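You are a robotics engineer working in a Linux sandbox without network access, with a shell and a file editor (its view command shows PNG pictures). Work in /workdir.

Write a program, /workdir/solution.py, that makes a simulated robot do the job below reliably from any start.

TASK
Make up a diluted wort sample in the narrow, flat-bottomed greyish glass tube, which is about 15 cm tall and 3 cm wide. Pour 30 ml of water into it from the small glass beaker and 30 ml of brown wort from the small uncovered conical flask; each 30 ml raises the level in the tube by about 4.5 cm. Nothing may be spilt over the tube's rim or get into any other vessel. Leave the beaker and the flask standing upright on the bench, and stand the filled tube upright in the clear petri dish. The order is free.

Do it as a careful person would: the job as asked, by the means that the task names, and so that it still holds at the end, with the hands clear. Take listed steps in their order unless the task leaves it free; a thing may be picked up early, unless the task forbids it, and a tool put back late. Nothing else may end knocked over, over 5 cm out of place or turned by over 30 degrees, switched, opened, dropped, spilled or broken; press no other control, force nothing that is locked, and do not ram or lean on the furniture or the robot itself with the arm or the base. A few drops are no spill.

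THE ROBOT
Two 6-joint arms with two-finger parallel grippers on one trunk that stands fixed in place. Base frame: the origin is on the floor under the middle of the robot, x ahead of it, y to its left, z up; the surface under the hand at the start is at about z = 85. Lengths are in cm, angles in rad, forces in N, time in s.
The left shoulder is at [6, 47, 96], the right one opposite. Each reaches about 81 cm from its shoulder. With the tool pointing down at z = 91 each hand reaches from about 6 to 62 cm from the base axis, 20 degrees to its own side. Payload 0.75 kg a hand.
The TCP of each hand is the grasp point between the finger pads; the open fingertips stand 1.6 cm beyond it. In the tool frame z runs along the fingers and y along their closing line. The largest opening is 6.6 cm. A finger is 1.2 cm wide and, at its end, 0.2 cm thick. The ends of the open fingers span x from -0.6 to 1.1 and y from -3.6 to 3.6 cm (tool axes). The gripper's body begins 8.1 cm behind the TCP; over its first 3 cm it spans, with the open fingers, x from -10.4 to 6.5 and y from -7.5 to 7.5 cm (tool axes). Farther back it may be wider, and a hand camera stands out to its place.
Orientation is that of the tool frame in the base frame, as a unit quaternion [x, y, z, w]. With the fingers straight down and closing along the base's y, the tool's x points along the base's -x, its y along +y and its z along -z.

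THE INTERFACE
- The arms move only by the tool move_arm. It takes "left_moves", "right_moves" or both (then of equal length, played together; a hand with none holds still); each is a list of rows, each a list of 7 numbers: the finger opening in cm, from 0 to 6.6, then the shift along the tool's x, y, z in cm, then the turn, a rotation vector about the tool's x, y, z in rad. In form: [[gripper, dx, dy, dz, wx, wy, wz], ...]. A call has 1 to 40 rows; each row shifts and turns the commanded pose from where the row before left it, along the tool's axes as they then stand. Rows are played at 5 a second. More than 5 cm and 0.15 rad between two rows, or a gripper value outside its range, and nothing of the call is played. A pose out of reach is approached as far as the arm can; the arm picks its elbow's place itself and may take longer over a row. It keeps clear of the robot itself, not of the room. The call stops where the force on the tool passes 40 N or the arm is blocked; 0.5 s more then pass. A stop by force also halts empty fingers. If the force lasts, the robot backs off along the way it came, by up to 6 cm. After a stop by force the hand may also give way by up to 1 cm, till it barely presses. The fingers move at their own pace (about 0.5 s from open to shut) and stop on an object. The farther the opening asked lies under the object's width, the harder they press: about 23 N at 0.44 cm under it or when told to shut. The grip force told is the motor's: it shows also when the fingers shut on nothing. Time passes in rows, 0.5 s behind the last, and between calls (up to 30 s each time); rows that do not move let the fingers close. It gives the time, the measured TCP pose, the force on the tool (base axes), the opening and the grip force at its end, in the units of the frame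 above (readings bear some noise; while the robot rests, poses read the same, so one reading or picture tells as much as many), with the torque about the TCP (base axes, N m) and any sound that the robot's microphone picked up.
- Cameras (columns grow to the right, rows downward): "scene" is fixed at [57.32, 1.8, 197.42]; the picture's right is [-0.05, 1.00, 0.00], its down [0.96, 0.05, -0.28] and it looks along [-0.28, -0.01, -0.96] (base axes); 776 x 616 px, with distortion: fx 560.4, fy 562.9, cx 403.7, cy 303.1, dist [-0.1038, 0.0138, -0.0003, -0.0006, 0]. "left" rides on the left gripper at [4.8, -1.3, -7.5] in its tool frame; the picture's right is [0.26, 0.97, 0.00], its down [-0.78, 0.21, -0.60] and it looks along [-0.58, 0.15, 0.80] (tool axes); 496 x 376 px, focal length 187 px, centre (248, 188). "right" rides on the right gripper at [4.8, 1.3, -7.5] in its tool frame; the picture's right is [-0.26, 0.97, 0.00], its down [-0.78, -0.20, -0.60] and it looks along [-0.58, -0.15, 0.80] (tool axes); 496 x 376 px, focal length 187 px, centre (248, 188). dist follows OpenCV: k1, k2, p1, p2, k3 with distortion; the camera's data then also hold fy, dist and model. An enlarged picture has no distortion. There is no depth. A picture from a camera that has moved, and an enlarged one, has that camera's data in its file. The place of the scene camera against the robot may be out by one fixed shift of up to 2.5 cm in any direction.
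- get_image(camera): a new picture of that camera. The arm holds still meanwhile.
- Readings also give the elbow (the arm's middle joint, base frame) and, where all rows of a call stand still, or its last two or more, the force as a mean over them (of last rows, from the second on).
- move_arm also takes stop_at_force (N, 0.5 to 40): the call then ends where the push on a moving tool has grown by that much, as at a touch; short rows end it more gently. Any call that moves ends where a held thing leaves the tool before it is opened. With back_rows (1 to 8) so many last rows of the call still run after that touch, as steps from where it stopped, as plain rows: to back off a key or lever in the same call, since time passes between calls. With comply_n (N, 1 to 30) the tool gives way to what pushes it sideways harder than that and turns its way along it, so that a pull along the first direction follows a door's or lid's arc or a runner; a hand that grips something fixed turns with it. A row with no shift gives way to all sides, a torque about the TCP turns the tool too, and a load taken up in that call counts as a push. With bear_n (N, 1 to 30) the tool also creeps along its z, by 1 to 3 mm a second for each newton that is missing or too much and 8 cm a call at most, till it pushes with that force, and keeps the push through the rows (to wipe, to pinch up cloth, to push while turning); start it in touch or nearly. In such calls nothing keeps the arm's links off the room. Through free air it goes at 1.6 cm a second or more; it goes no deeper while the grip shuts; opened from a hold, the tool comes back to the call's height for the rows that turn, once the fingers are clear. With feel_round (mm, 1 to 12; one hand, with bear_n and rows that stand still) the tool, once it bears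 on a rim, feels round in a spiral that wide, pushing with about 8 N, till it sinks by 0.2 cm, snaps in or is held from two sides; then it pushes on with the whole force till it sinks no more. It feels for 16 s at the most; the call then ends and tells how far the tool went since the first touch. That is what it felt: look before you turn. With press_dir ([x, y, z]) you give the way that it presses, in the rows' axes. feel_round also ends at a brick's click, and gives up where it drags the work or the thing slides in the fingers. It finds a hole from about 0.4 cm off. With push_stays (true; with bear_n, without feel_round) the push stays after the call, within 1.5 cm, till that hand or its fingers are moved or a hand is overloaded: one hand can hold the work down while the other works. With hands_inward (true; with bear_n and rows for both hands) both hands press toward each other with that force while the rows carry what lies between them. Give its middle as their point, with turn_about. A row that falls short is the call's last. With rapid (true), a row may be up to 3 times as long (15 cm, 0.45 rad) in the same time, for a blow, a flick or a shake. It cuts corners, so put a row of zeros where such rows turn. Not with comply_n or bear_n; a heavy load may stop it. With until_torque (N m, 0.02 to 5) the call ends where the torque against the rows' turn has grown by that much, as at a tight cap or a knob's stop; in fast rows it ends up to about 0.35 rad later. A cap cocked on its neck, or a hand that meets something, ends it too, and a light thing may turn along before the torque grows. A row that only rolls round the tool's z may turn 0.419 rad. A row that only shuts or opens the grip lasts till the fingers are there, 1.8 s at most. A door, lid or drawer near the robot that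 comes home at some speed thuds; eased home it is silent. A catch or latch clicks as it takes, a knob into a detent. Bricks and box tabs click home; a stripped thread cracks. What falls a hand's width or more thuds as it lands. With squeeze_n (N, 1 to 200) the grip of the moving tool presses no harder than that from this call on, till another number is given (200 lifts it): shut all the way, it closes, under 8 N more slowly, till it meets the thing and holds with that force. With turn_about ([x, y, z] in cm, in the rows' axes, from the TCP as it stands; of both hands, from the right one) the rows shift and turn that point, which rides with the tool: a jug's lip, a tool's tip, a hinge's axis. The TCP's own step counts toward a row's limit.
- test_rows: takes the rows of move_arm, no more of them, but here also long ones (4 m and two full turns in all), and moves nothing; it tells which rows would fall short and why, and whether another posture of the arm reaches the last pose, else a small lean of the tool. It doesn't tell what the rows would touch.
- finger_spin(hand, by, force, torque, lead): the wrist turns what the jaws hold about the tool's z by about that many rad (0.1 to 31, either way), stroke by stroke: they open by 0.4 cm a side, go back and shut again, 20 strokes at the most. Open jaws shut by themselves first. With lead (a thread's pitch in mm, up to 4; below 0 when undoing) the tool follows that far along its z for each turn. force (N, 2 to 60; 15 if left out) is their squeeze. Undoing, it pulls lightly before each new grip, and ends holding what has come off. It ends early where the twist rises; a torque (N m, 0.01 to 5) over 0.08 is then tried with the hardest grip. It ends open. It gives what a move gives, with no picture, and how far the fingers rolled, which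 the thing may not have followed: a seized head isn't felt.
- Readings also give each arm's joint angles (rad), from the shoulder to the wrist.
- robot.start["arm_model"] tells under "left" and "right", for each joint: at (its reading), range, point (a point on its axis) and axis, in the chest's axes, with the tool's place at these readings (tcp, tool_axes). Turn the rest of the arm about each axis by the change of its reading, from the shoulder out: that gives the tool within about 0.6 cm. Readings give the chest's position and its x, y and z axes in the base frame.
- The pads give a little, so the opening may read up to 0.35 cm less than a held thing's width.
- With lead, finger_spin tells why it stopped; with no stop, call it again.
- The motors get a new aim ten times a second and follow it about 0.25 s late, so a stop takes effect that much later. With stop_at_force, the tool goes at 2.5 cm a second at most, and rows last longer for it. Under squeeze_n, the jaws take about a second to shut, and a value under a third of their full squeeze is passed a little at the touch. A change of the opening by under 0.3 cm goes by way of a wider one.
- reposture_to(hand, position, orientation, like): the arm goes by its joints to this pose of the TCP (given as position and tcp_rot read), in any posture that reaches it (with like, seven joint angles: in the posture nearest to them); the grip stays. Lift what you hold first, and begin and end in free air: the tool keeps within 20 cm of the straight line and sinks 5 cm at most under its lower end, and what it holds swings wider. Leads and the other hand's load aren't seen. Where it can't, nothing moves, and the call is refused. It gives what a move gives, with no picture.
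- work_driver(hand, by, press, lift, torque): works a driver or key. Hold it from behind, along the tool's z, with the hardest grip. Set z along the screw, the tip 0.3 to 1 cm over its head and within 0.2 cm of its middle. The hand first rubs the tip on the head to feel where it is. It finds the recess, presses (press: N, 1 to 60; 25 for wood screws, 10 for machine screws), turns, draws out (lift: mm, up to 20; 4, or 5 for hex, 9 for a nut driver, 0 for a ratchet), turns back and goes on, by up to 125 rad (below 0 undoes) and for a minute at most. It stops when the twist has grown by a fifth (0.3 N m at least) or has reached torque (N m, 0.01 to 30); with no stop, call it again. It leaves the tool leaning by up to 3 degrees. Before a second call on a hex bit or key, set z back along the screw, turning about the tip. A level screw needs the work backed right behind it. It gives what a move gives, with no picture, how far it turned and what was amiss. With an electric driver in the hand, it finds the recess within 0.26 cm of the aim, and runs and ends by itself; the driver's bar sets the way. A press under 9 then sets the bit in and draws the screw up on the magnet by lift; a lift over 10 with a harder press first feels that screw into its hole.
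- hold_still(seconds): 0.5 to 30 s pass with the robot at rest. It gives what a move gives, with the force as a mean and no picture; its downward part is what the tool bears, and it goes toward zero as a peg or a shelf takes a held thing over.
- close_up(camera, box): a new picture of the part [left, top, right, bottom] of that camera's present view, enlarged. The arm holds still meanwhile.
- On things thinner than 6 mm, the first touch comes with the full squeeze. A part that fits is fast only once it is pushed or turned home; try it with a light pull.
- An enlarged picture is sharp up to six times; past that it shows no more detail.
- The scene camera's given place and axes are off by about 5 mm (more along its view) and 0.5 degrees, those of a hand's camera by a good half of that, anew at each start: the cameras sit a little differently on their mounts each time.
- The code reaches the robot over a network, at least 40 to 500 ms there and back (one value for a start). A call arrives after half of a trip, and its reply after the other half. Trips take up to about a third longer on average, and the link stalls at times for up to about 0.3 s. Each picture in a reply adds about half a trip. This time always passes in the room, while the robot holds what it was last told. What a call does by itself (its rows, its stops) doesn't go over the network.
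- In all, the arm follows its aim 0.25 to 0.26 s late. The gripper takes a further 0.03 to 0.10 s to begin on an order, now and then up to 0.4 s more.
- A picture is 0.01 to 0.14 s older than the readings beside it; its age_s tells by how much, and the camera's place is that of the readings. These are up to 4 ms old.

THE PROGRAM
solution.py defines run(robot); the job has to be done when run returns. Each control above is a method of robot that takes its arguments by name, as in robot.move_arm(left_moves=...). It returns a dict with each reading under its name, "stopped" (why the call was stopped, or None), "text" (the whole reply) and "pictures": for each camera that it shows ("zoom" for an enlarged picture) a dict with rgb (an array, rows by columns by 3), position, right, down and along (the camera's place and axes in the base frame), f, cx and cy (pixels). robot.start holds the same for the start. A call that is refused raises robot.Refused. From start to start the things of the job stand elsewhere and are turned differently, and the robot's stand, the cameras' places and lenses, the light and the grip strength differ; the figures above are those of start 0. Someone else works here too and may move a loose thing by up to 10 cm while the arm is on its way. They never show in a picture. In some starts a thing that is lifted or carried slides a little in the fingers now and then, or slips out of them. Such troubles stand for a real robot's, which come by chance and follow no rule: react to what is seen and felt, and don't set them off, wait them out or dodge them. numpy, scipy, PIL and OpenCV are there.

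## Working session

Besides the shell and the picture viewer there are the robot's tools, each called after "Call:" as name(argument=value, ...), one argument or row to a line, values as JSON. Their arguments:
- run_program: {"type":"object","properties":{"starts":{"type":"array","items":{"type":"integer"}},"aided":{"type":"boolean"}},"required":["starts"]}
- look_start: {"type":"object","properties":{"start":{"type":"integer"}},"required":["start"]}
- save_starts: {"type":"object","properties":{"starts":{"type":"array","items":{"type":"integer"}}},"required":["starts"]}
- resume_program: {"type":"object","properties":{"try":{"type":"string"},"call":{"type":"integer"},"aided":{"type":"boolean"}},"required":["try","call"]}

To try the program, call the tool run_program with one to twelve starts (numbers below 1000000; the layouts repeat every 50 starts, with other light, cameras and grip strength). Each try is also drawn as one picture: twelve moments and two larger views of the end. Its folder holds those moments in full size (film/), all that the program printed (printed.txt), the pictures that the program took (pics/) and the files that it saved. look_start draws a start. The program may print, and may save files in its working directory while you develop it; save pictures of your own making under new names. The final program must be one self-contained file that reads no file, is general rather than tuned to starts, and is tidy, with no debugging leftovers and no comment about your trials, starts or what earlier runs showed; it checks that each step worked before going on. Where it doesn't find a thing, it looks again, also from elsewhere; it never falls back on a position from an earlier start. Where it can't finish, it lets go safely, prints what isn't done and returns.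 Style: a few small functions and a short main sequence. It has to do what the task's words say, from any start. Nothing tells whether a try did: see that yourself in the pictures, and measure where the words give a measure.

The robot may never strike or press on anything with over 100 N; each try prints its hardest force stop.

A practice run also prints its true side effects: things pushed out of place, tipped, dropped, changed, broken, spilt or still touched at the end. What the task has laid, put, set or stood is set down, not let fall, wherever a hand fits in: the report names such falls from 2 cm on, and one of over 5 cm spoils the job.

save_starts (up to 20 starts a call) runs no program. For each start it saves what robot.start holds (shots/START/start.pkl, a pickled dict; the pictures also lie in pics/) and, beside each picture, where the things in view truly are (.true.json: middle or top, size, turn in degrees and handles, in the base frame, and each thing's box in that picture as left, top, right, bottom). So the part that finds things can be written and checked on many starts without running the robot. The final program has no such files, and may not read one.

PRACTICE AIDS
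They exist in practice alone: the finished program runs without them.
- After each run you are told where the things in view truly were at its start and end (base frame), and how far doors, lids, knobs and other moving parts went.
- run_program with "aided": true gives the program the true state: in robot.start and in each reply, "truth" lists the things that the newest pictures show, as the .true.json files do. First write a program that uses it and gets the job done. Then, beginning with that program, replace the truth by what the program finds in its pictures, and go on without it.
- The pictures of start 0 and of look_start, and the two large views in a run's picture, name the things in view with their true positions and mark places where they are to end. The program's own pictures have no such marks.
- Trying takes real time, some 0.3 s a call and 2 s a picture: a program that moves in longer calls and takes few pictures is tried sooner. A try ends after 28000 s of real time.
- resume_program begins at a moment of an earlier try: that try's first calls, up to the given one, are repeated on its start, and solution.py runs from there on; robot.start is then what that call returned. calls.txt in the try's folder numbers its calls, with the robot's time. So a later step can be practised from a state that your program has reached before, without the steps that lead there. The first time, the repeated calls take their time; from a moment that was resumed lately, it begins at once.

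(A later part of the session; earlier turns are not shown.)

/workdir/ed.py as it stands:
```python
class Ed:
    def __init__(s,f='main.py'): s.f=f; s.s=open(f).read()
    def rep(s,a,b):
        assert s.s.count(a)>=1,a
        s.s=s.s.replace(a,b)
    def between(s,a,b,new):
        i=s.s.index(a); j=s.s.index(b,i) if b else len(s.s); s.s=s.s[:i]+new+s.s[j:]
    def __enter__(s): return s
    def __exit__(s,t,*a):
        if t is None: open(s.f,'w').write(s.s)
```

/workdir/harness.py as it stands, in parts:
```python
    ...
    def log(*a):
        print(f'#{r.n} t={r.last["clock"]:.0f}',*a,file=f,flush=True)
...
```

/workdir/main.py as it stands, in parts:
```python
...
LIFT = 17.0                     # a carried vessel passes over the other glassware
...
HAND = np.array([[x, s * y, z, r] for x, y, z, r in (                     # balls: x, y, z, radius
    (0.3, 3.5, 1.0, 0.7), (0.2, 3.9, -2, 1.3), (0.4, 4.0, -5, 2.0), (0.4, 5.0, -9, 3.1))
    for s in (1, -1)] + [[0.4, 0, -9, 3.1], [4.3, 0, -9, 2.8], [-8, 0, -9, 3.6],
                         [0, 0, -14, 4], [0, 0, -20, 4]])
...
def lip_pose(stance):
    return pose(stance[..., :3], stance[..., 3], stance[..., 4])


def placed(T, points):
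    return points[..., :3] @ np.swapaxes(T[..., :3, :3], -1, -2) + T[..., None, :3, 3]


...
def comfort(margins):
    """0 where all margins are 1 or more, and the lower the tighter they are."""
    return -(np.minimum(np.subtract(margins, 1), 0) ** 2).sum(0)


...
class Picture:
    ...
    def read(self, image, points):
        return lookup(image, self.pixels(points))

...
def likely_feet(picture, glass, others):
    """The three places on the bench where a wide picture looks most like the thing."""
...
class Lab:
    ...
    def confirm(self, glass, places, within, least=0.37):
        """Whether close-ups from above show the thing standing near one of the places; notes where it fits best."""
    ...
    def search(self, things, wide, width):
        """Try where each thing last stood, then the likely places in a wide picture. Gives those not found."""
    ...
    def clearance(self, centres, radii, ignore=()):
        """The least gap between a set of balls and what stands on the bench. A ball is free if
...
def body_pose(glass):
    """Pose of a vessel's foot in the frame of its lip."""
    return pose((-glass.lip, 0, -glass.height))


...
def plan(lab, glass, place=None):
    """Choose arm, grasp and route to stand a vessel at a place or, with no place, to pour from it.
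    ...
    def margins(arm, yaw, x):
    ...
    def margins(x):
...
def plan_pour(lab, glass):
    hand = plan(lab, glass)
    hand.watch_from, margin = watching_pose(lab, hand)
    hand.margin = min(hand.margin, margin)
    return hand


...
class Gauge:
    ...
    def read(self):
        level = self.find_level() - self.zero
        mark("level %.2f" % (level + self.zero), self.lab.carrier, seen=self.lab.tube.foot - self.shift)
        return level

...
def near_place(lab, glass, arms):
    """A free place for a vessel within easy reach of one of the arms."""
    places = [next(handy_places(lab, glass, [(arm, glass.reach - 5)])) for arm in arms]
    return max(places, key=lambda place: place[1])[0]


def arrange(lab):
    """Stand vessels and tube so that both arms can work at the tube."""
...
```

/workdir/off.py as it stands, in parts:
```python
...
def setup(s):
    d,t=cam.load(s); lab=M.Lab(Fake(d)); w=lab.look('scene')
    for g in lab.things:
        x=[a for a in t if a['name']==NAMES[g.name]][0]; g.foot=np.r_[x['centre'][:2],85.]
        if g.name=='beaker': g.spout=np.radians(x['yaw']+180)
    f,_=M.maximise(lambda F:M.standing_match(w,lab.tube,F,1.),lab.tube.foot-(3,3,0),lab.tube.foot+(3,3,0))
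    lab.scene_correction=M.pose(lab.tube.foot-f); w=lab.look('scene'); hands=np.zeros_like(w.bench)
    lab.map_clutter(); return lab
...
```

View /workdir/m.png

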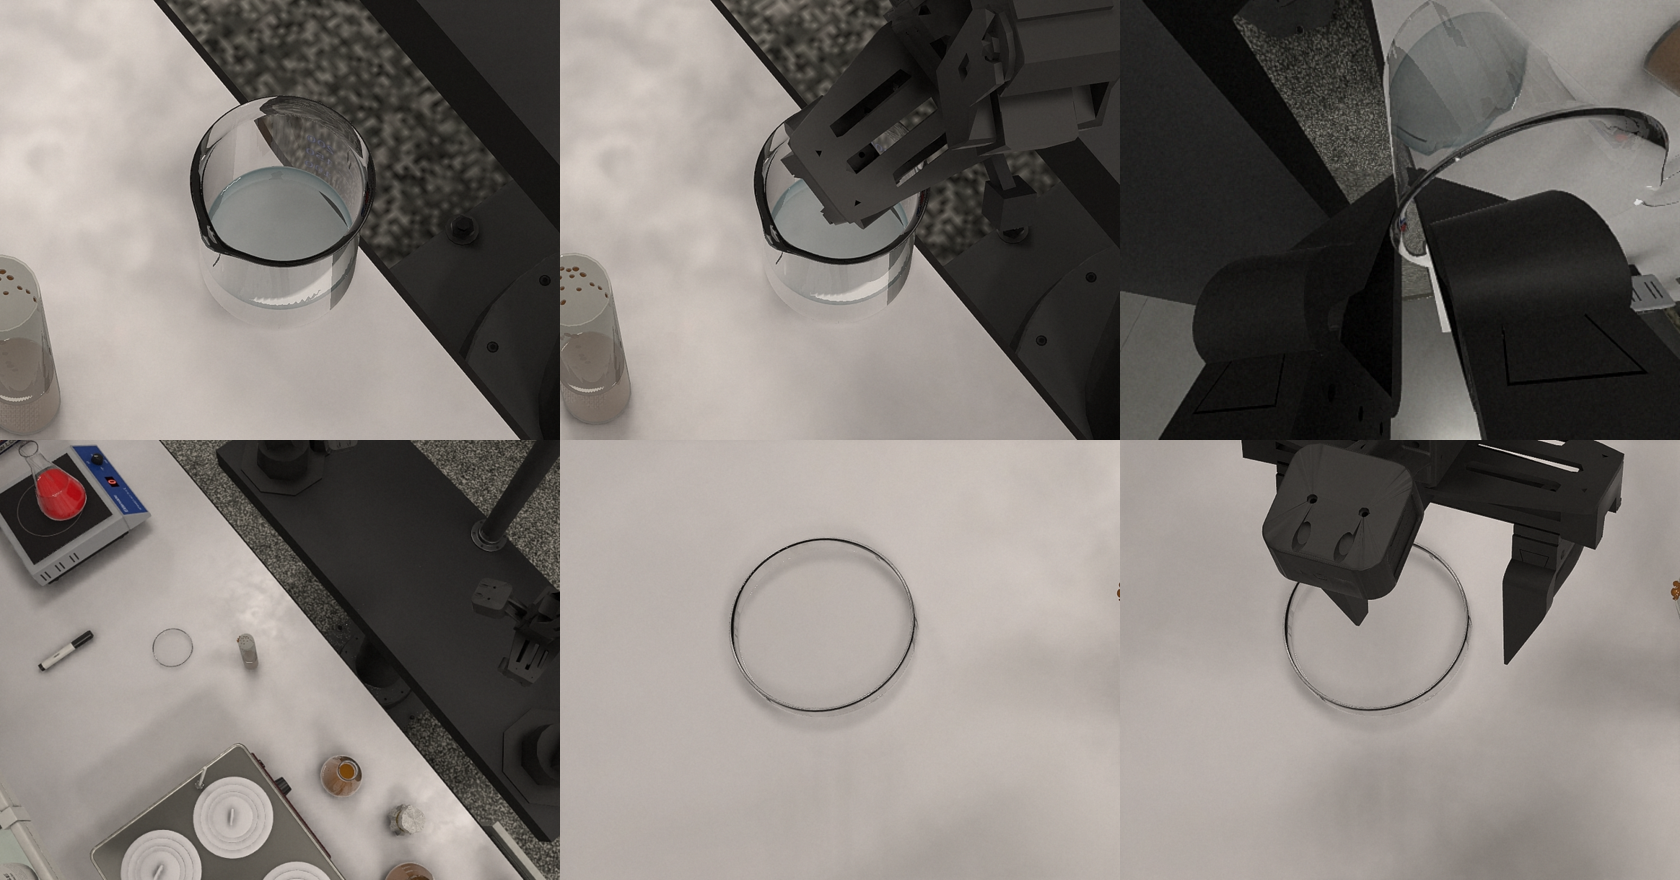

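```bash
cd /workdir && cat > k27.py <<'E'
import sys,glob,re,numpy as np,collections
R=collections.defaultdict(list)
for p in sys.argv[1:]:
  for d in sorted(glob.glob(f'runs/{p}_*')):
    try: L=open(d+'/log.txt').read().splitlines()
    except: continue
    last=None
    for l in L:
        m=re.search(r'plan (\w+) (\w+) (\S+) \[(.*?)\] (\S+) \[(.*?)\]',l)
        if m: last=(m.group(1),np.array(m.group(4).split(),float),np.array(m.group(6).split(),float))
        if 'MARK gripped' in l and last:
            R[last[0]+('-pour' if len(last[2])>6 else '-stand')].append(np.r_[last[1][[0,3,4]],last[2][3]])
for k,v in R.items():
    v=np.array(v); print(k,len(v),'lift pct',np.percentile(v[:,1],[10,25,50,75,90]).round(1),'end',np.percentile(v[:,2],[10,25,50,75,90]).round(1),'gap',np.percentile(v[:,3],[10,25,50]).round(2))
E
python3 k27.py 030 031 032 033 034 035 036 037 038 043 046; cat harness.py; cat dev_solution.py; cat rec.py; cat off2.py | head -60
```

```text
beaker-stand 24 lift pct [5.5 5.5 5.5 5.5 5.6] end [11.8 13.8 14.7 16.7 17. ] gap [1.77 2.1  2.58]
tube-stand 157 lift pct [ 9.  12.6 15.7 16.9 17. ] end [ 6.1  9.8 14.4 16.6 17. ] gap [0.89 1.32 2.1 ]
flask-pour 84 lift pct [10.9 13.7 15.6 16.8 17. ] end [10.1 12.2 14.8 16.4 17. ] gap [0.76 1.04 1.71]
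beaker-pour 72 lift pct [ 5.5  5.9 11.4 16.1 17. ] end [ 5.5  5.5  5.5  9.9 15.2] gap [0.87 1.   1.35]
flask-stand 1 lift pct [15.9 15.9 15.9 15.9 15.9] end [16.8 16.8 16.8 16.8 16.8] gap [-0.01 -0.01 -0.01]
import sys; sys.path.insert(0,'/workdir')
import numpy as np, traceback, importlib, shutil, time, os, pickle, glob
import main, rec
importlib.reload(rec); importlib.reload(main)
def run(robot,job=None,cached=False):
    shutil.copy('/workdir/main.py','main_used.py')
    r=rec.Rec(robot); f=open('log.txt','w'); t0=time.process_time()
    def log(*a):
        print(f'#{r.n} t={r.last["clock"]:.0f}',*a,file=f,flush=True)
    r.log=log
    def mark(tag,c=None,**kw):
        s=''
        if c is not None:
            g=c.glass; body=c.arm.tool@np.linalg.inv(c.grasp)@main.body_pose(g)
            mid=main.placed(body,np.array([[0,0,g.height/2]]))[0]; tilt=np.degrees(np.arccos(np.clip(body[2,2],-1,1)))
            t=r.truth.get(g.name)
            s=f'{g.name} w={c.arm.width:.2f} tilt {tilt:.1f}'
            if t: s+=f' true {t["tilt"]} true-believed {np.array(t["centre"])-mid}'
            s+=f' lag {c.arm.tool[:3,3]-c.arm.forward(c.arm.goal)[:3,3]}'
            kw.update(believed=body,tool=c.arm.tool,glass=g.name,tube=c.lab.tube.foot,arm=c.arm.name)
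        log('MARK',tag,s); r.note('mark',mark=tag,**kw)
    main.log=log; main.mark=mark
    move=main.Carrier.move
    def cmove(self,*a,**k):
        move(self,*a,**k)
        if self.holding: mark('~',self)
    main.Carrier.move=cmove
    init=main.Picture.__init__
    def pinit(self,*a,**k):
        init(self,*a,**k); r.note('picture',eye=self.eye.copy(),axes=self.axes.copy())
    main.Picture.__init__=pinit
    cal=main.calibrate; cf=(['-']+sorted(glob.glob('/workdir/runs/*_start'+os.getcwd().split('start')[-1]+'/calib.pkl')))[-1]
    def calibrate(lab):
        if cached and os.path.exists(cf):
            lab.scene_correction,lab.arms[0].offsets,lab.arms[1].offsets=pickle.load(open(cf,'rb'))
        else:
            cal(lab); pickle.dump((lab.scene_correction,lab.arms[0].offsets,lab.arms[1].offsets),open('calib.pkl','wb'))
    main.calibrate=calibrate
    try: (job or main.run)(r)
    except Exception as x: print('EXC',repr(x)); log(traceback.format_exc())
    log('END cpu',round(time.process_time()-t0),{k:(v['centre'],v['tilt']) for k,v in r.truth.items()})
import sys; sys.path.insert(0,'/workdir')
import harness
def run(robot): harness.run(robot,None,True)
"""Development only: records every call of a try, and loads the record again."""
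import time, pickle, numpy as np, cv2, glob, os
np.set_printoptions(precision=2,suppress=True,linewidth=190)
NAMES={'tube':'comparison tube','beaker':'small beaker','flask':'small wort flask','dish':'petri dish'}
class Rec:
    def __init__(s,robot):
        s.r=robot; s.start=robot.start; s.Refused=robot.Refused; s.n=0; s.tag=''; s.log=print; s.truth={}; s.f=open('rec.pkl','wb'); s.see(robot.start); s.last=robot.start
    def see(s,r):
        for t in r.get('truth') or []:
            for k,v in NAMES.items():
                if t['name']==v:
                    o=s.truth.get(k)
                    if o and np.linalg.norm(np.subtract(o['centre'],t['centre']))>0.6 and min(x.get(a+'_grip_width',9) for x in (r,s.last) for a in('left','right'))>6: s.log('MOVED',k,o['centre'],t['centre'],t['tilt'],r.get('left_position'),r.get('right_position'))
                    s.truth[k]=t
    def note(s,kind,**kw):
        pickle.dump(dict(n=s.n,call=kind,tag=s.tag,truth=dict(s.truth),**kw),s.f); s.f.flush()
    def __getattr__(s,name):
        def call(**kw):
            s.n+=1
            t0=time.time(); r=getattr(s.r,name)(**kw); wall=time.time()-t0; s.see(r)
            if 'left_position' in r: s.last=r
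            for k,p in (r.get('pictures') or {}).items(): p['id']=f'{s.n:03d}_{k}'
            pics={k:{a:b for a,b in p.items() if a!='rgb'} for k,p in (r.get('pictures') or {}).items()}
            ex=[l for l in r['text'].split('\n') if not l.startswith(('left_','right_','chest','clock','stops so far')) and 'joints allow' not in l]
            if (ex or r['stopped']) and not pics: s.log(f'{name} TEXT',ex,r['stopped'])
            s.note(name,wall=wall,kw=kw,pics=pics,read={k:v for k,v in s.last.items() if k not in('pictures','truth','arm_model')})
            return r
        return call
def load(d):
    out=[]
    with open(d+'/rec.pkl','rb') as f:
        while True:
            try: out.append(pickle.load(f))
            except EOFError: break
    files=iter(sorted((f for f in glob.glob(d+'/pics/*.png') if '/000_' not in f),key=lambda f:int(os.path.basename(f).split('_')[0])))
    for e in out:
        e['dir']=d
        if e.get('pics'): e['file']=next(files)
    return out
def pic(e):
    p=dict(list(e['pics'].values())[0]); p['rgb']=cv2.imread(e['file'])[...,::-1].copy(); return p
def sheet(ims,cols,w,out='m.png'):
    ims=[cv2.resize(i,(w,int(i.shape[0]*w/i.shape[1])),interpolation=cv2.INTER_AREA if w<i.shape[1] else cv2.INTER_CUBIC) for i in ims]
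    h=max(i.shape[0] for i in ims); ims=[np.pad(i,((0,h-i.shape[0]),(0,0),(0,0))) for i in ims]
    while len(ims)%cols: ims.append(ims[0]*0)
    cv2.imwrite(out,np.vstack([np.hstack(ims[i:i+cols]) for i in range(0,len(ims),cols)]))
def pictures(E):
    """call number -> main.Picture as the program had it"""
    import main as M
    out={}
    for a,b in zip(E,E[1:]):
        if a.get('pics') and b['call']=='picture':
            def make(a=a,b=b):
                p=M.Picture(pic(a),np.eye(4)); p.eye=b['eye'].copy(); p.axes=b['axes']; p.camera=a['kw']['camera']; p.truth=a['truth']; p.read_=a['read']; return p
            out[a['n']]=make
    return out
def draw(p,sets,k=2):
    im=cv2.resize(p.rgb[...,::-1],None,fx=k,fy=k,interpolation=cv2.INTER_CUBIC)
    for curves,col in sets:
        for c in curves:
            for z in p.pixels(c).ravel():
                if abs(z)<5000: cv2.circle(im,(int(z.real*k),int(z.imag*k)),1,col,-1)
    return im
import sys,numpy as np,main as M,off
from main import *
def report(lab,c,tag):
    g=c.glass; radii,heights=np.transpose(g.profile); h=np.linspace(radii[0]/2,g.height-radii[-1]/2,5); R=np.r_[HAND[:,3],1.1*np.interp(h,heights,radii)]
    o=[]
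    for leg,(a,b) in enumerate(zip(c.route,c.route[1:])):
        lips=lip_pose(np.linspace(a,b,30)); B=np.concatenate([placed(lips@c.grasp,HAND),placed(lips@body_pose(g),np.outer(h,UP))],-2)
        z=B[...,2]; w=lab.wide['scene']
        G={'clutter%d'%top:np.maximum(np.maximum(w.read(C,B),w.read(C,B*(1,1,0)+BENCH*UP)),z-top)-R for top,C in lab.clutter.items()}
        for t in lab.things:
            if t not in(g,lab.dish) and not(t is lab.tube and leg>1):
                r,hh=np.transpose(t.profile); G[t.name]=np.maximum(norm((B-t.foot)[...,:2],axis=-1)-np.interp(z-BENCH,hh,r),z-BENCH-t.height)-R
        for k,v in G.items():
            if v.min()<.7: i=np.unravel_index(v.argmin(),v.shape); o.append(f'leg{leg} {k} {v.min():.1f} t={i[0]} ball{i[1]} {B[i].round()}')
    el=c.arm.joints(lip_pose(c.route)@c.grasp)[:,2].min()
    if g.name=='beaker' and abs(c.grasp[2,2])<np.sin(1.1): o.append('pitch %.2f'%np.arcsin(abs(c.grasp[2,2])))
    if el<.45: o.append('elbow %.2f'%el)
    if o or c.margin<.4: print(s,'  ',tag,g.name,c.arm.name,'m=%.2f'%c.margin,g.foot[:2].round(),'; '.join(o),flush=True)
import os
if os.environ.get("V"): M.log=print
import c3
for s in sys.argv[1:]:
    s=s if 'start' in s else int(s)
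    lab=c3.setup(s) if isinstance(s,str) else off.setup(s%100); moves=[]
    if not isinstance(s,str) and s>=100:
        rg=np.random.default_rng(s); lab.beaker.spout=rg.uniform(-pi,pi)
        for g in lab.things:
            for _ in range(200):
                f=g.foot+polar(rg.uniform(2,8),rg.uniform(0,7))
                if lab.wide['scene'].read(lab.room,f)>g.radius+2.5 and f[0]<(70 if g is lab.dish else 55) and all(norm(f-o.foot)>g.radius+o.radius+5 for o in lab.things if o is not g): g.foot=f; break
    def stand(lab,g,P):
        if norm(P-g.foot)>2.5:
            c=M.plan(lab,g,P); report(lab,c,'stand'); g.foot=P; moves.append(g.name[0]+'%d,%d'%tuple(P[:2]))
            if g.spout is not None: g.spout+=c.route[-1,3]-c.route[0,3]
    M.stand=stand; M.arrange(lab)
    for g in (lab.flask,lab.beaker):
        c=M.plan_pour(lab,g)
        if c.margin<(.1 if g.spout is None else .35): M.fetch(lab,g,[c.arm]); c=M.plan_pour(lab,g)
        report(lab,c,'pour')
    stand(lab,lab.tube,lab.dish.foot)
    print(s,'moves',*moves,flush=True)
```

```bash
cd /workdir && cat off.py | head -30; python3 - <<'E'
from ed import Ed
with Ed() as e:
    e.rep('''LIFT = 17.0                     # a carried vessel passes over the other glassware
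''','''LIFTS = (5.5, 17.0)             # a vessel is carried low, but if need be over the other glassware
''')
    e.rep('''                              (5.5, LIFT), (5.5, LIFT), (-0.8, 0.8), (-0.8, 0.8)])''','''                              LIFTS, LIFTS, (-0.8, 0.8), (-0.8, 0.8)])''')
    e.rep('''        return comfort(margins(arm, yaw, x)) - np.square(flaws).sum(0) + 0.005 * (lift + end_lift) - 0.02 * abs(turn)
''','''        found = margins(arm, yaw, x)
        wide_berth = 0.1 * np.minimum(found[3] - 2, 0)
        detour = 0.01 * (abs(lift - 6.5) + abs(end_lift - 8)) + 0.02 * abs(turn)
        return comfort(found) + wide_berth - detour - np.square(flaws).sum(0)
''')
    e.between('''        missing = []
        for glass in things:''','''        return missing
''','''        missing = [glass for glass in things if glass.foot is None or not self.confirm(glass, [glass.foot], 2.5, 0.29)]
        for glass in list(missing):
            others = [other for other in self.things if other not in missing and {glass, other} != {self.dish, self.tube}]
            if self.confirm(glass, likely_feet(wide, glass, others), width):
                missing.remove(glass)
''')
E
cat > k28.py <<'E'
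import sys,numpy as np,pickle,importlib
M=importlib.import_module(sys.argv[1]); sys.modules['main']=M
import off
from numpy.linalg import norm
out=[]
for s in map(int,sys.argv[3:]):
    lab=off.setup(s)
    def rep(c,tag):
        g=c.glass; radii,heights=np.transpose(g.profile); h=np.linspace(radii[0]/2,g.height-radii[-1]/2,5); R=np.r_[M.HAND[:,3],1.1*np.interp(h,heights,radii)]
        lips=M.lip_pose(np.linspace(c.route[1],c.route[2],60)); B=np.concatenate([M.placed(lips@c.grasp,M.HAND),M.placed(lips@M.body_pose(g),np.outer(h,M.UP))],-2)
        out.append((s,g.name+tag,c.margin,c.route[1,2]-c.route[0,2],c.route[2,2]-c.route[-1,2],lab.clearance(B,R,[g]).min()))
    def stand(lab,g,P):
        if norm(P-g.foot)>2.5:
            c=M.plan(lab,g,P); rep(c,'-stand'); g.foot=P
            if g.spout is not None: g.spout+=c.route[-1,3]-c.route[0,3]
    M.stand=stand; M.arrange(lab)
    for g in (lab.flask,lab.beaker):
        c=M.plan_pour(lab,g)
        if c.margin<(.1 if g.spout is None else .35):
            P=M.near_place(lab,g,[c.arm])
            if M.plan(lab,g,P).margin>min(c.margin,-.3): stand(lab,g,P); c=M.plan_pour(lab,g)
        rep(c,'-pour')
    stand(lab,lab.tube,lab.dish.foot)
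pickle.dump(out,open(sys.argv[2],'wb'))
for k in sorted({o[1] for o in out}):
    v=np.array([o[2:] for o in out if o[1]==k]); P=lambda i,p:np.percentile(v[:,i],p).round(1)
    print(k,len(v),'margin',np.percentile(v[:,0],[0,10,50]).round(2),'lift',P(1,[10,50,75,90]),'end',P(2,[10,50,90]),'gap',P(3,[0,10,25,50]))
E
export OMP_NUM_THREADS=1 OPENBLAS_NUM_THREADS=1; time (timeout 500 python3 k28.py main_v17 a.pkl $(seq 0 2 38) > o1.txt & timeout 500 python3 k28.py main b.pkl $(seq 0 2 38) > o2.txt; wait); cat o1.txt; echo; cat o2.txt
```

```text
"""offline: planner on the saved starts, with true places"""
import sys,time,numpy as np,cv2,cam,main as M
from rec import NAMES,sheet
class Fake:
    def __init__(s,d): s.start=d
    def get_image(s,camera): return s.start
def setup(s):
    d,t=cam.load(s); lab=M.Lab(Fake(d)); w=lab.look('scene')
    for g in lab.things:
        x=[a for a in t if a['name']==NAMES[g.name]][0]; g.foot=np.r_[x['centre'][:2],85.]
        if g.name=='beaker': g.spout=np.radians(x['yaw']+180)
    f,_=M.maximise(lambda F:M.standing_match(w,lab.tube,F,1.),lab.tube.foot-(3,3,0),lab.tube.foot+(3,3,0))
    lab.scene_correction=M.pose(lab.tube.foot-f); w=lab.look('scene'); hands=np.zeros_like(w.bench)
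    lab.map_clutter(); return lab
if __name__=='__main__':
  for s in map(int,sys.argv[1:]):
    lab=setup(s); o=[]
    def log(k,*a):
        if k=='plan': o.append(f'{a[0][0]}{a[1][0]}'+(f'{a[2]:+d} {np.delete(a[3],1).round(1)} {a[4]} '+' '.join(f'{"eg"[i%2]}{i//2}={m:.1f}' for i,m in enumerate(a[5]) if m<.7) if a[4]<-.25 else ''))
        elif k=='station': o.append(f'S{a[0][0]} {a[1][:2].round().astype(int)} {a[2]}')
        else: o.append(f'w{a[0][0]:.1f}'+''.join(f' {n}={m:.1f}' for n,m in zip(('E','A','S','C','R'),a[2]) if m<.7))
    M.log=log; t0=time.time()
    def stand(lab,g,P):
        if P is not g.foot: M.plan(lab,g,P); g.foot=P
    def stand(lab,g,P):
        if np.linalg.norm(P-g.foot)>2.5:
            c=M.plan(lab,g,P); g.foot=P
            if g.spout is not None: g.spout+=c.route[-1,3]-c.route[0,3]
    M.stand=stand
    try:

real	8m20.038s
user	16m5.774s
sys	0m21.604s
```

```bash
cd /workdir && export OMP_NUM_THREADS=1 OPENBLAS_NUM_THREADS=1; time (timeout 280 python3 k28.py main_v17 a.pkl 26 37 2 23 > o1.txt & timeout 280 python3 k28.py main b.pkl 26 37 2 23 > o2.txt; wait); cat o1.txt; echo; cat o2.txt; grep -h END runs/046_*/log.txt | cut -c1-30
```

```text
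beaker-pour 4 margin [0.62 0.66 0.8 ] lift [ 5.5  6.   9.  13.7] end [ 5.6  5.7 13.7] gap [2.1 2.2 2.3 2.5]
beaker-stand 2 margin [0.8  0.8  0.82] lift [5.5 5.5 5.5 5.5] end [16.4 16.6 16.9] gap [4.7 5.1 5.6 6.5]
flask-pour 4 margin [0.11 0.16 0.46] lift [ 9.3 13.8 16.  16.6] end [15.1 15.8 16.2] gap [0.2 0.3 0.3 2.6]
tube-stand 8 margin [0.3  0.37 0.98] lift [14.9 15.6 16.8 16.8] end [11.2 14.1 15.7] gap [0.8 1.4 2.6 4.4]

beaker-pour 4 margin [0.67 0.71 0.81] lift [ 6.1  6.6  9.2 13.9] end [ 5.6  6.5 11. ] gap [1.5 1.6 1.7 2.8]
beaker-stand 2 margin [0.79 0.8  0.83] lift [5.5 5.5 5.5 5.5] end [8.1 8.2 8.3] gap [6.8 6.9 7.1 7.3]
flask-pour 4 margin [0.1  0.17 0.53] lift [ 7.9 11.  12.4 12.4] end [ 7.7  9.3 12.1] gap [0.2 0.3 0.4 1.2]
tube-stand 8 margin [0.33 0.51 0.91] lift [ 5.5  6.5 11.5 13.7] end [ 7.2  7.8 13.6] gap [1.7 1.7 2.  3.9]
#357 t=680 END cpu 66 {'beaker
#362 t=693 END cpu 68 {'beaker
#399 t=717 END cpu 70 {'beaker
#343 t=652 END cpu 40 {'beaker
#359 t=805 END cpu 44 {'beaker
#384 t=733 END cpu 53 {'beaker
#336 t=667 END cpu 51 {'beaker
#343 t=671 END cpu 61 {'beaker
#362 t=582 END cpu 43 {'beaker
#373 t=665 END cpu 42 {'beaker
real	3m2.965s
user	5m41.771s
sys	0m9.203s
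```

```bash
cd /workdir && python3 - <<'E'
from ed import Ed
with Ed() as e:
    e.rep("12 if leg == 1 else 3","16 if leg == 1 else 3")
    e.rep('''            others = [other for other in self.things if other not in missing and {glass, other} != {self.dish, self.tube}]
''','''            others = [other for other in self.things
                      if other not in missing and {glass, other} != {self.dish, self.tube}]
''')
E
cp dev_solution.py solution.py; grep -l -E "MISHAP.*(slip|slid|left the tool)" runs/03[3-9]*/log.txt runs/04*/log.txt | tr '\n' ' '
```

```text
runs/033_start686/log.txt runs/033_start808/log.txt runs/034_start1054/log.txt runs/035_start1374/log.txt runs/037_start2270/log.txt runs/038_start3080/log.txt runs/038_start3182/log.txt runs/038_start3438/log.txt runs/040_start2115/log.txt runs/040_start3029/log.txt runs/041_start3233/log.txt runs/043_start4003/log.txt runs/043_start4036/log.txt runs/046_start4002/log.txt runs/046_start5001/log.txt runs/046_start5009/log.txt runs/046_start5012/log.txt 
```

Call:
run_program(
  starts=[6026,5009,4002,6037,7034,7038,7029,7024],
  aided=true,
)

```text
start 6026: the program ran to its end; ended at 715 s after 361 calls; force stops 0; side effects: none; picture: runs/048_start6026/film.png
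truly, at the start (base frame, cm): small beaker middle [31.1, -6.9, 89.8], turned -174.0 degrees; comparison tube middle [43.2, 7.2, 92.5], turned -146.0 degrees; culture bench top [55.0, -35.0, 85.0], turned 180.0 degrees; small wort flask middle [43.9, 23.0, 92.1], turned -161.0 degrees; petri dish middle [55.8, -21.2, 85.7], turned -88.0 degrees; paper cover middle [47.2, 48.0, 101.0], turned -177.0 degrees; paper cover middle [35.5, 64.6, 101.3], turned -177.0 degrees; paper cover middle [47.1, 59.5, 100.9], turned -156.0 degrees; paper cover middle [39.3, 37.3, 89.3], turned 180.0 degrees; large wort flask middle [47.2, 48.0, 93.8], turned -177.0 degrees; large wort flask middle [35.5, 64.6, 93.8], turned -177.0 degrees; large water flask middle [47.1, 59.5, 93.8], turned -156.0 degrees; paper cover middle [47.4, 72.5, 100.9], turned -157.0 degrees; bath lid middle [64.8, 52.1, 104.4], turned -160.0 degrees; bath ring middle [64.8, 52.1, 103.2], turned 180.0 degrees; bath lid middle [64.8, 34.5, 104.4], turned -126.0 degrees
truly, at the end (base frame, cm): small beaker middle [30.8, -7.1, 89.8], turned 159.0 degrees; comparison tube middle [55.6, -20.9, 92.9], turned -157.0 degrees; culture bench top [55.0, -35.0, 85.0], turned 180.0 degrees; small wort flask middle [44.0, 22.5, 92.1], turned -160.0 degrees; petri dish middle [55.8, -21.2, 85.7], turned -88.0 degrees; paper cover middle [39.3, 37.3, 89.3], turned 180.0 degrees; paper cover middle [47.2, 48.0, 101.0], turned -177.0 degrees
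truly, parts that move: bath temperature dial turns from 0 (shut) to 300 (open) degrees: 0 at the start, 0 to 0 on the way, 0 at the end; bath power button slides from 0 (shut) to 2 (open) mm: -0 at the start, -0 to -0 on the way, -0 at the end; second bench drawer slides from 0 (shut) to 360 (open) mm: 30 at the start, 30 to 30 on the way, 30 at the end
Mishap: the beaker slid in the fingers
Done: the tube stands in the dish, filled to 8.8 cm.

start 5009: the program ran to its end; ended at 548 s after 281 calls; force stops 0; side effects: none; picture: runs/048_start5009/film.png
truly, at the start (base frame, cm): small beaker middle [36.6, -8.6, 89.8], turned -150.0 degrees; comparison tube middle [51.5, 7.0, 92.5], turned 124.0 degrees; culture bench top [55.0, -35.0, 85.0], turned 180.0 degrees; small wort flask middle [46.9, 20.7, 92.1], turned -84.0 degrees; petri dish middle [54.4, -15.8, 85.7], turned -63.0 degrees; paper cover middle [47.2, 48.0, 101.0], turned -177.0 degrees; paper cover middle [35.5, 64.6, 101.3], turned -177.0 degrees; paper cover middle [47.1, 59.5, 100.9], turned -156.0 degrees; paper cover middle [39.3, 37.3, 89.3], turned 180.0 degrees; large wort flask middle [47.2, 48.0, 93.8], turned -177.0 degrees; large wort flask middle [35.5, 64.6, 93.8], turned -177.0 degrees; large water flask middle [47.1, 59.5, 93.8], turned -156.0 degrees; paper cover middle [47.4, 72.5, 100.9], turned -157.0 degrees; bath lid middle [64.8, 52.1, 104.4], turned -160.0 degrees; bath ring middle [64.8, 52.1, 103.2], turned 180.0 degrees; bath lid middle [64.8, 34.5, 104.4], turned -126.0 degrees
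truly, at the end (base frame, cm): small beaker middle [36.9, -8.8, 89.8], turned -152.0 degrees; comparison tube middle [54.3, -15.6, 92.9], turned 142.0 degrees; culture bench top [55.0, -35.0, 85.0], turned 180.0 degrees; small wort flask middle [46.8, 20.5, 92.1], turned -84.0 degrees; petri dish middle [54.4, -15.8, 85.7], turned -63.0 degrees; paper cover middle [39.3, 37.3, 89.3], turned 180.0 degrees; paper cover middle [47.2, 48.0, 101.0], turned -177.0 degrees
truly, parts that move: bath power button slides from 0 (shut) to 2 (open) mm: -0 at the start, -0 to -0 on the way, -0 at the end; bath temperature dial turns from 0 (shut) to 300 (open) degrees: 0 at the start, 0 to 0 on the way, 0 at the end; second bench drawer slides from 0 (shut) to 360 (open) mm: 30 at the start, 30 to 30 on the way, 30 at the end
Done: the tube stands in the dish, filled to 9.1 cm.

start 4002: the program ran to its end; ended at 845 s after 454 calls; force stops 0; side effects: none; picture: runs/048_start4002/film.png
truly, at the start (base frame, cm): small beaker middle [37.9, 3.0, 89.8], turned 160.0 degrees; comparison tube middle [40.7, 20.2, 92.5], turned -129.0 degrees; culture bench top [55.0, -30.0, 85.0], turned -180.0 degrees; small wort flask middle [48.6, 40.3, 92.1], turned -89.0 degrees; petri dish middle [53.9, 3.2, 85.7], turned -132.0 degrees; thin glass rod middle [56.9, -55.8, 109.2], turned 180.0 degrees; indicator flask middle [56.4, -56.0, 104.5], turned 180.0 degrees; hot plate dial middle [44.4, -63.5, 93.1], turned to 0.0 degrees (shut 0.0, open 270.0); hot plate middle [56.7, -57.5, 90.0], turned 180.0 degrees; bath power button middle [55.4, 16.7, 95.2], slid to -0.0 (shut 0.0, open 0.2); bath temperature dial middle [54.7, 22.4, 94.9], turned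 to 0.0 degrees (shut 0.0, open 300.0); bath lid middle [64.8, 21.9, 104.4], turned -132.0 degrees; bath ring middle [64.8, 21.9, 103.2], turned -180.0 degrees; paper cover middle [39.3, 42.3, 89.3], turned 180.0 degrees
truly, at the end (base frame, cm): small beaker middle [40.7, -27.4, 89.8], turned 169.0 degrees; comparison tube middle [53.9, 3.3, 92.9], turned 178.0 degrees; culture bench top [55.0, -30.0, 85.0], turned -180.0 degrees; small wort flask middle [41.3, 21.9, 92.1], turned -92.0 degrees; petri dish middle [53.9, 3.2, 85.7], turned -132.0 degrees; paper cover middle [39.3, 42.3, 89.3], turned 180.0 degrees
truly, parts that move: hot plate dial turns from 0 (shut) to 270 (open) degrees: 0 at the start, 0 to 0 on the way, 0 at the end; bath power button slides from 0 (shut) to 2 (open) mm: -0 at the start, -0 to -0 on the way, -0 at the end; bath temperature dial turns from 0 (shut) to 300 (open) degrees: 0 at the start, 0 to 0 on the way, 0 at the end; third bench drawer slides from 0 (shut) to 360 (open) mm: 0 at the start, 0 to 0 on the way, 0 at the end; second bench drawer slides from 0 (shut) to 360 (open) mm: 30 at the start, 30 to 30 on the way, 30 at the end; fourth bench drawer slides from 0 (shut) to 360 (open) mm: 0 at the start, 0 to 0 on the way, 0 at the end
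Mishap: the beaker slid in the fingers
Mishap: the beaker slid in the fingers
Done: the tube stands in the dish, filled to 9.1 cm.

start 6037: the program ran to its end; ended at 666 s after 367 calls; force stops 0; side effects: none; picture: runs/048_start6037/film.png
truly, at the start (base frame, cm): small beaker middle [47.9, 2.0, 89.8], turned -161.0 degrees; comparison tube middle [57.1, 14.1, 92.5], turned 25.0 degrees; culture bench top [60.0, -35.0, 85.0], turned -180.0 degrees; small wort flask middle [53.4, 30.9, 92.1], turned -7.0 degrees; petri dish middle [57.4, -17.0, 85.7], turned -2.0 degrees; paper cover middle [40.5, 64.6, 101.3], turned -177.0 degrees; paper cover middle [52.2, 48.0, 101.0], turned -177.0 degrees; paper cover middle [52.1, 59.5, 100.9], turned -155.0 degrees; paper cover middle [44.3, 37.3, 89.3], turned 180.0 degrees; large wort flask middle [40.5, 64.6, 93.8], turned -177.0 degrees; large wort flask middle [52.2, 48.0, 93.8], turned -177.0 degrees; thin glass rod middle [61.9, -60.8, 109.2], turned 180.0 degrees; large water flask middle [52.1, 59.5, 93.8], turned -155.0 degrees; paper cover middle [52.4, 72.5, 100.9], turned -157.0 degrees; hot plate dial middle [49.4, -68.5, 93.1], turned to 0.0 degrees (shut 0.0, open 270.0); indicator flask middle [61.4, -61.0, 104.5], turned 180.0 degrees
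truly, at the end (base frame, cm): small beaker middle [44.3, 18.2, 89.8], turned -132.0 degrees; comparison tube middle [57.2, -17.0, 92.9], turned 1.0 degrees; culture bench top [60.0, -35.0, 85.0], turned -180.0 degrees; small wort flask middle [53.8, 30.5, 92.1], turned -7.0 degrees; petri dish middle [57.4, -17.0, 85.7], turned -2.0 degrees; paper cover middle [44.3, 37.3, 89.3], turned 180.0 degrees
truly, parts that move: hot plate dial turns from 0 (shut) to 270 (open) degrees: 0 at the start, 0 to 0 on the way, 0 at the end; bath temperature dial turns from 0 (shut) to 300 (open) degrees: 0 at the start, 0 to 0 on the way, 0 at the end; bath power button slides from 0 (shut) to 2 (open) mm: -0 at the start, -0 to -0 on the way, -0 at the end; third bench drawer slides from 0 (shut) to 360 (open) mm: 0 at the start, 0 to 0 on the way, 0 at the end; second bench drawer slides from 0 (shut) to 360 (open) mm: 30 at the start, 30 to 30 on the way, 30 at the end
Done: the tube stands in the dish, filled to 9.2 cm.

start 7034: the program ran to its end; ended at 736 s after 328 calls; force stops 0; side effects: none; picture: runs/048_start7034/film.png
truly, at the start (base frame, cm): small beaker middle [38.2, 4.2, 89.8], turned 69.0 degrees; comparison tube middle [39.9, 14.1, 92.5], turned 148.0 degrees; culture bench top [60.0, -25.0, 85.0], turned -180.0 degrees; small wort flask middle [53.9, 43.3, 92.1], turned -170.0 degrees; petri dish middle [69.6, 9.3, 85.7], turned 18.0 degrees; hot plate dial middle [49.4, -58.5, 93.1], turned to 0.0 degrees (shut 0.0, open 270.0); thin glass rod middle [61.9, -50.8, 109.2], turned 180.0 degrees; indicator flask middle [61.4, -51.0, 104.5], turned 180.0 degrees; bath power button middle [60.4, 21.7, 95.2], slid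 to -0.0 (shut 0.0, open 0.2); bath temperature dial middle [59.7, 27.4, 94.9], turned to 0.0 degrees (shut 0.0, open 300.0); hot plate middle [61.7, -52.5, 90.0], turned 180.0 degrees; bath lid middle [69.8, 26.9, 104.4], turned -132.0 degrees; paper cover middle [44.3, 47.3, 89.3], turned 180.0 degrees; bath ring middle [69.8, 26.9, 103.2], turned -180.0 degrees
truly, at the end (base frame, cm): small beaker middle [38.6, 4.3, 89.8], turned 62.0 degrees; comparison tube middle [69.2, 8.6, 92.9], turned 167.0 degrees; culture bench top [60.0, -25.0, 85.0], turned -180.0 degrees; small wort flask middle [53.9, 43.4, 92.1], turned -171.0 degrees; petri dish middle [69.6, 9.3, 85.7], turned 18.0 degrees
truly, parts that move: hot plate dial turns from 0 (shut) to 270 (open) degrees: 0 at the start, 0 to 0 on the way, 0 at the end; bath power button slides from 0 (shut) to 2 (open) mm: -0 at the start, -0 to -0 on the way, -0 at the end; bath temperature dial turns from 0 (shut) to 300 (open) degrees: 0 at the start, 0 to 0 on the way, 0 at the end; third bench drawer slides from 0 (shut) to 360 (open) mm: 0 at the start, 0 to 0 on the way, 0 at the end; second bench drawer slides from 0 (shut) to 360 (open) mm: 30 at the start, 30 to 30 on the way, 30 at the end
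Done: the tube stands in the dish, filled to 9.1 cm.

start 7038: the program ran to its end; ended at 631 s after 334 calls; force stops 0; side effects: none; picture: runs/048_start7038/film.png
truly, at the start (base frame, cm): small beaker middle [33.0, -1.2, 89.8], turned 108.0 degrees; comparison tube middle [40.9, 9.3, 92.5], turned -106.0 degrees; culture bench top [55.0, -40.0, 85.0], turned 180.0 degrees; small wort flask middle [42.4, 21.2, 92.1], turned 114.0 degrees; petri dish middle [67.0, -12.8, 85.7], turned 63.0 degrees; paper cover middle [35.5, 59.6, 101.3], turned -177.0 degrees; paper cover middle [47.2, 43.0, 101.0], turned -177.0 degrees; paper cover middle [47.1, 54.5, 100.9], turned -156.0 degrees; large wort flask middle [35.5, 59.6, 93.8], turned -177.0 degrees; large wort flask middle [47.2, 43.0, 93.8], turned -177.0 degrees; paper cover middle [47.4, 67.5, 100.9], turned -157.0 degrees; paper cover middle [39.3, 32.3, 89.3], turned 180.0 degrees; large water flask middle [47.1, 54.5, 93.8], turned -156.0 degrees; large water flask middle [47.4, 67.5, 93.8], turned -157.0 degrees; bath lid middle [64.8, 47.1, 104.4], turned -160.0 degrees; bath ring middle [64.8, 47.1, 103.2], turned 180.0 degrees
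truly, at the end (base frame, cm): small beaker middle [32.7, -0.8, 89.8], turned 103.0 degrees; comparison tube middle [67.1, -13.0, 92.9], turned -149.0 degrees; culture bench top [55.0, -40.0, 85.0], turned 180.0 degrees; small wort flask middle [42.3, 21.3, 92.1], turned 116.0 degrees; petri dish middle [67.0, -12.8, 85.7], turned 63.0 degrees; paper cover middle [39.3, 32.3, 89.3], turned 180.0 degrees; paper cover middle [47.2, 43.0, 101.0], turned -177.0 degrees; paper cover middle [35.5, 59.6, 101.3], turned -177.0 degrees
truly, parts that move: bath temperature dial turns from 0 (shut) to 300 (open) degrees: 0 at the start, 0 to 0 on the way, 0 at the end; bath power button slides from 0 (shut) to 2 (open) mm: -0 at the start, -0 to -0 on the way, -0 at the end; second bench drawer slides from 0 (shut) to 360 (open) mm: 30 at the start, 30 to 30 on the way, 30 at the end; third bench drawer slides from 0 (shut) to 360 (open) mm: 0 at the start, 0 to 0 on the way, 0 at the end
Done: the tube stands in the dish, filled to 8.7 cm.

start 7029: the program ran to its end; ended at 602 s after 321 calls; force stops 0; side effects: none; picture: runs/048_start7029/film.png
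truly, at the start (base frame, cm): small beaker middle [39.0, -5.6, 89.8], turned -156.0 degrees; comparison tube middle [34.3, 4.1, 92.5], turned -63.0 degrees; culture bench top [55.0, -40.0, 85.0], turned -180.0 degrees; small wort flask middle [39.2, 15.5, 92.1], turned -30.0 degrees; petri dish middle [68.3, -15.3, 85.7], turned -106.0 degrees; paper cover middle [35.5, 59.6, 101.3], turned -177.0 degrees; paper cover middle [47.2, 43.0, 101.0], turned -177.0 degrees; paper cover middle [47.1, 54.5, 100.9], turned -155.0 degrees; large wort flask middle [35.5, 59.6, 93.8], turned -177.0 degrees; paper cover middle [47.4, 67.5, 100.9], turned -157.0 degrees; large wort flask middle [47.2, 43.0, 93.8], turned -177.0 degrees; large water flask middle [47.1, 54.5, 93.8], turned -155.0 degrees; paper cover middle [39.3, 32.3, 89.3], turned 180.0 degrees; large water flask middle [47.4, 67.5, 93.8], turned -157.0 degrees; bath lid middle [64.8, 47.1, 104.4], turned -160.0 degrees; bath ring middle [64.8, 47.1, 103.2], turned -180.0 degrees
truly, at the end (base frame, cm): small beaker middle [39.4, -4.6, 89.8], turned -153.0 degrees; comparison tube middle [68.5, -15.4, 92.9], turned -21.0 degrees; culture bench top [55.0, -40.0, 85.0], turned -180.0 degrees; small wort flask middle [39.4, 15.7, 92.1], turned -30.0 degrees; petri dish middle [68.3, -15.3, 85.7], turned -107.0 degrees; paper cover middle [39.3, 32.3, 89.3], turned 180.0 degrees; paper cover middle [47.2, 43.0, 101.0], turned -177.0 degrees; paper cover middle [35.5, 59.6, 101.3], turned -177.0 degrees
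truly, parts that move: bath temperature dial turns from 0 (shut) to 300 (open) degrees: 0 at the start, 0 to 0 on the way, 0 at the end; bath power button slides from 0 (shut) to 2 (open) mm: -0 at the start, -0 to -0 on the way, -0 at the end; second bench drawer slides from 0 (shut) to 360 (open) mm: 30 at the start, 30 to 30 on the way, 30 at the end
Done: the tube stands in the dish, filled to 8.8 cm.

start 7024: the program ran to its end; ended at 743 s after 364 calls; force stops 0; side effects: none; picture: runs/048_start7024/film.png
truly, at the start (base frame, cm): small beaker middle [39.7, -16.3, 89.8], turned -38.0 degrees; comparison tube middle [51.5, 11.4, 92.5], turned 109.0 degrees; culture bench top [55.0, -35.0, 85.0], turned 180.0 degrees; small wort flask middle [42.2, 14.4, 92.1], turned 91.0 degrees; petri dish middle [55.1, -14.6, 85.7], turned -7.0 degrees; paper cover middle [47.2, 48.0, 101.0], turned -177.0 degrees; paper cover middle [35.5, 64.6, 101.3], turned -177.0 degrees; paper cover middle [47.1, 59.5, 100.9], turned -156.0 degrees; paper cover middle [39.3, 37.3, 89.3], turned 180.0 degrees; large wort flask middle [47.2, 48.0, 93.8], turned -177.0 degrees; large wort flask middle [35.5, 64.6, 93.8], turned -177.0 degrees; large water flask middle [47.1, 59.5, 93.8], turned -156.0 degrees; paper cover middle [47.4, 72.5, 100.9], turned -157.0 degrees; bath lid middle [64.8, 52.1, 104.4], turned -160.0 degrees; bath ring middle [64.8, 52.1, 103.2], turned 180.0 degrees; bath lid middle [64.8, 34.5, 104.4], turned -126.0 degrees
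truly, at the end (base frame, cm): small beaker middle [41.9, -17.2, 89.8], turned -38.0 degrees; comparison tube middle [55.0, -14.0, 92.9], turned 82.0 degrees; culture bench top [55.0, -35.0, 85.0], turned 180.0 degrees; small wort flask middle [42.6, 14.4, 92.1], turned 92.0 degrees; petri dish middle [55.1, -14.6, 85.7], turned -7.0 degrees; paper cover middle [39.3, 37.3, 89.3], turned 180.0 degrees; paper cover middle [47.2, 48.0, 101.0], turned -177.0 degrees
truly, parts that move: bath temperature dial turns from 0 (shut) to 300 (open) degrees: 0 at the start, 0 to 0 on the way, 0 at the end; bath power button slides from 0 (shut) to 2 (open) mm: -0 at the start, -0 to -0 on the way, -0 at the end; hot plate dial turns from 0 (shut) to 270 (open) degrees: 0 at the start, 0 to 0 on the way, 0 at the end; second bench drawer slides from 0 (shut) to 360 (open) mm: 30 at the start, 30 to 30 on the way, 30 at the end
Mishap: the beaker slid in the fingers
Done: the tube stands in the dish, filled to 8.9 cm.
```

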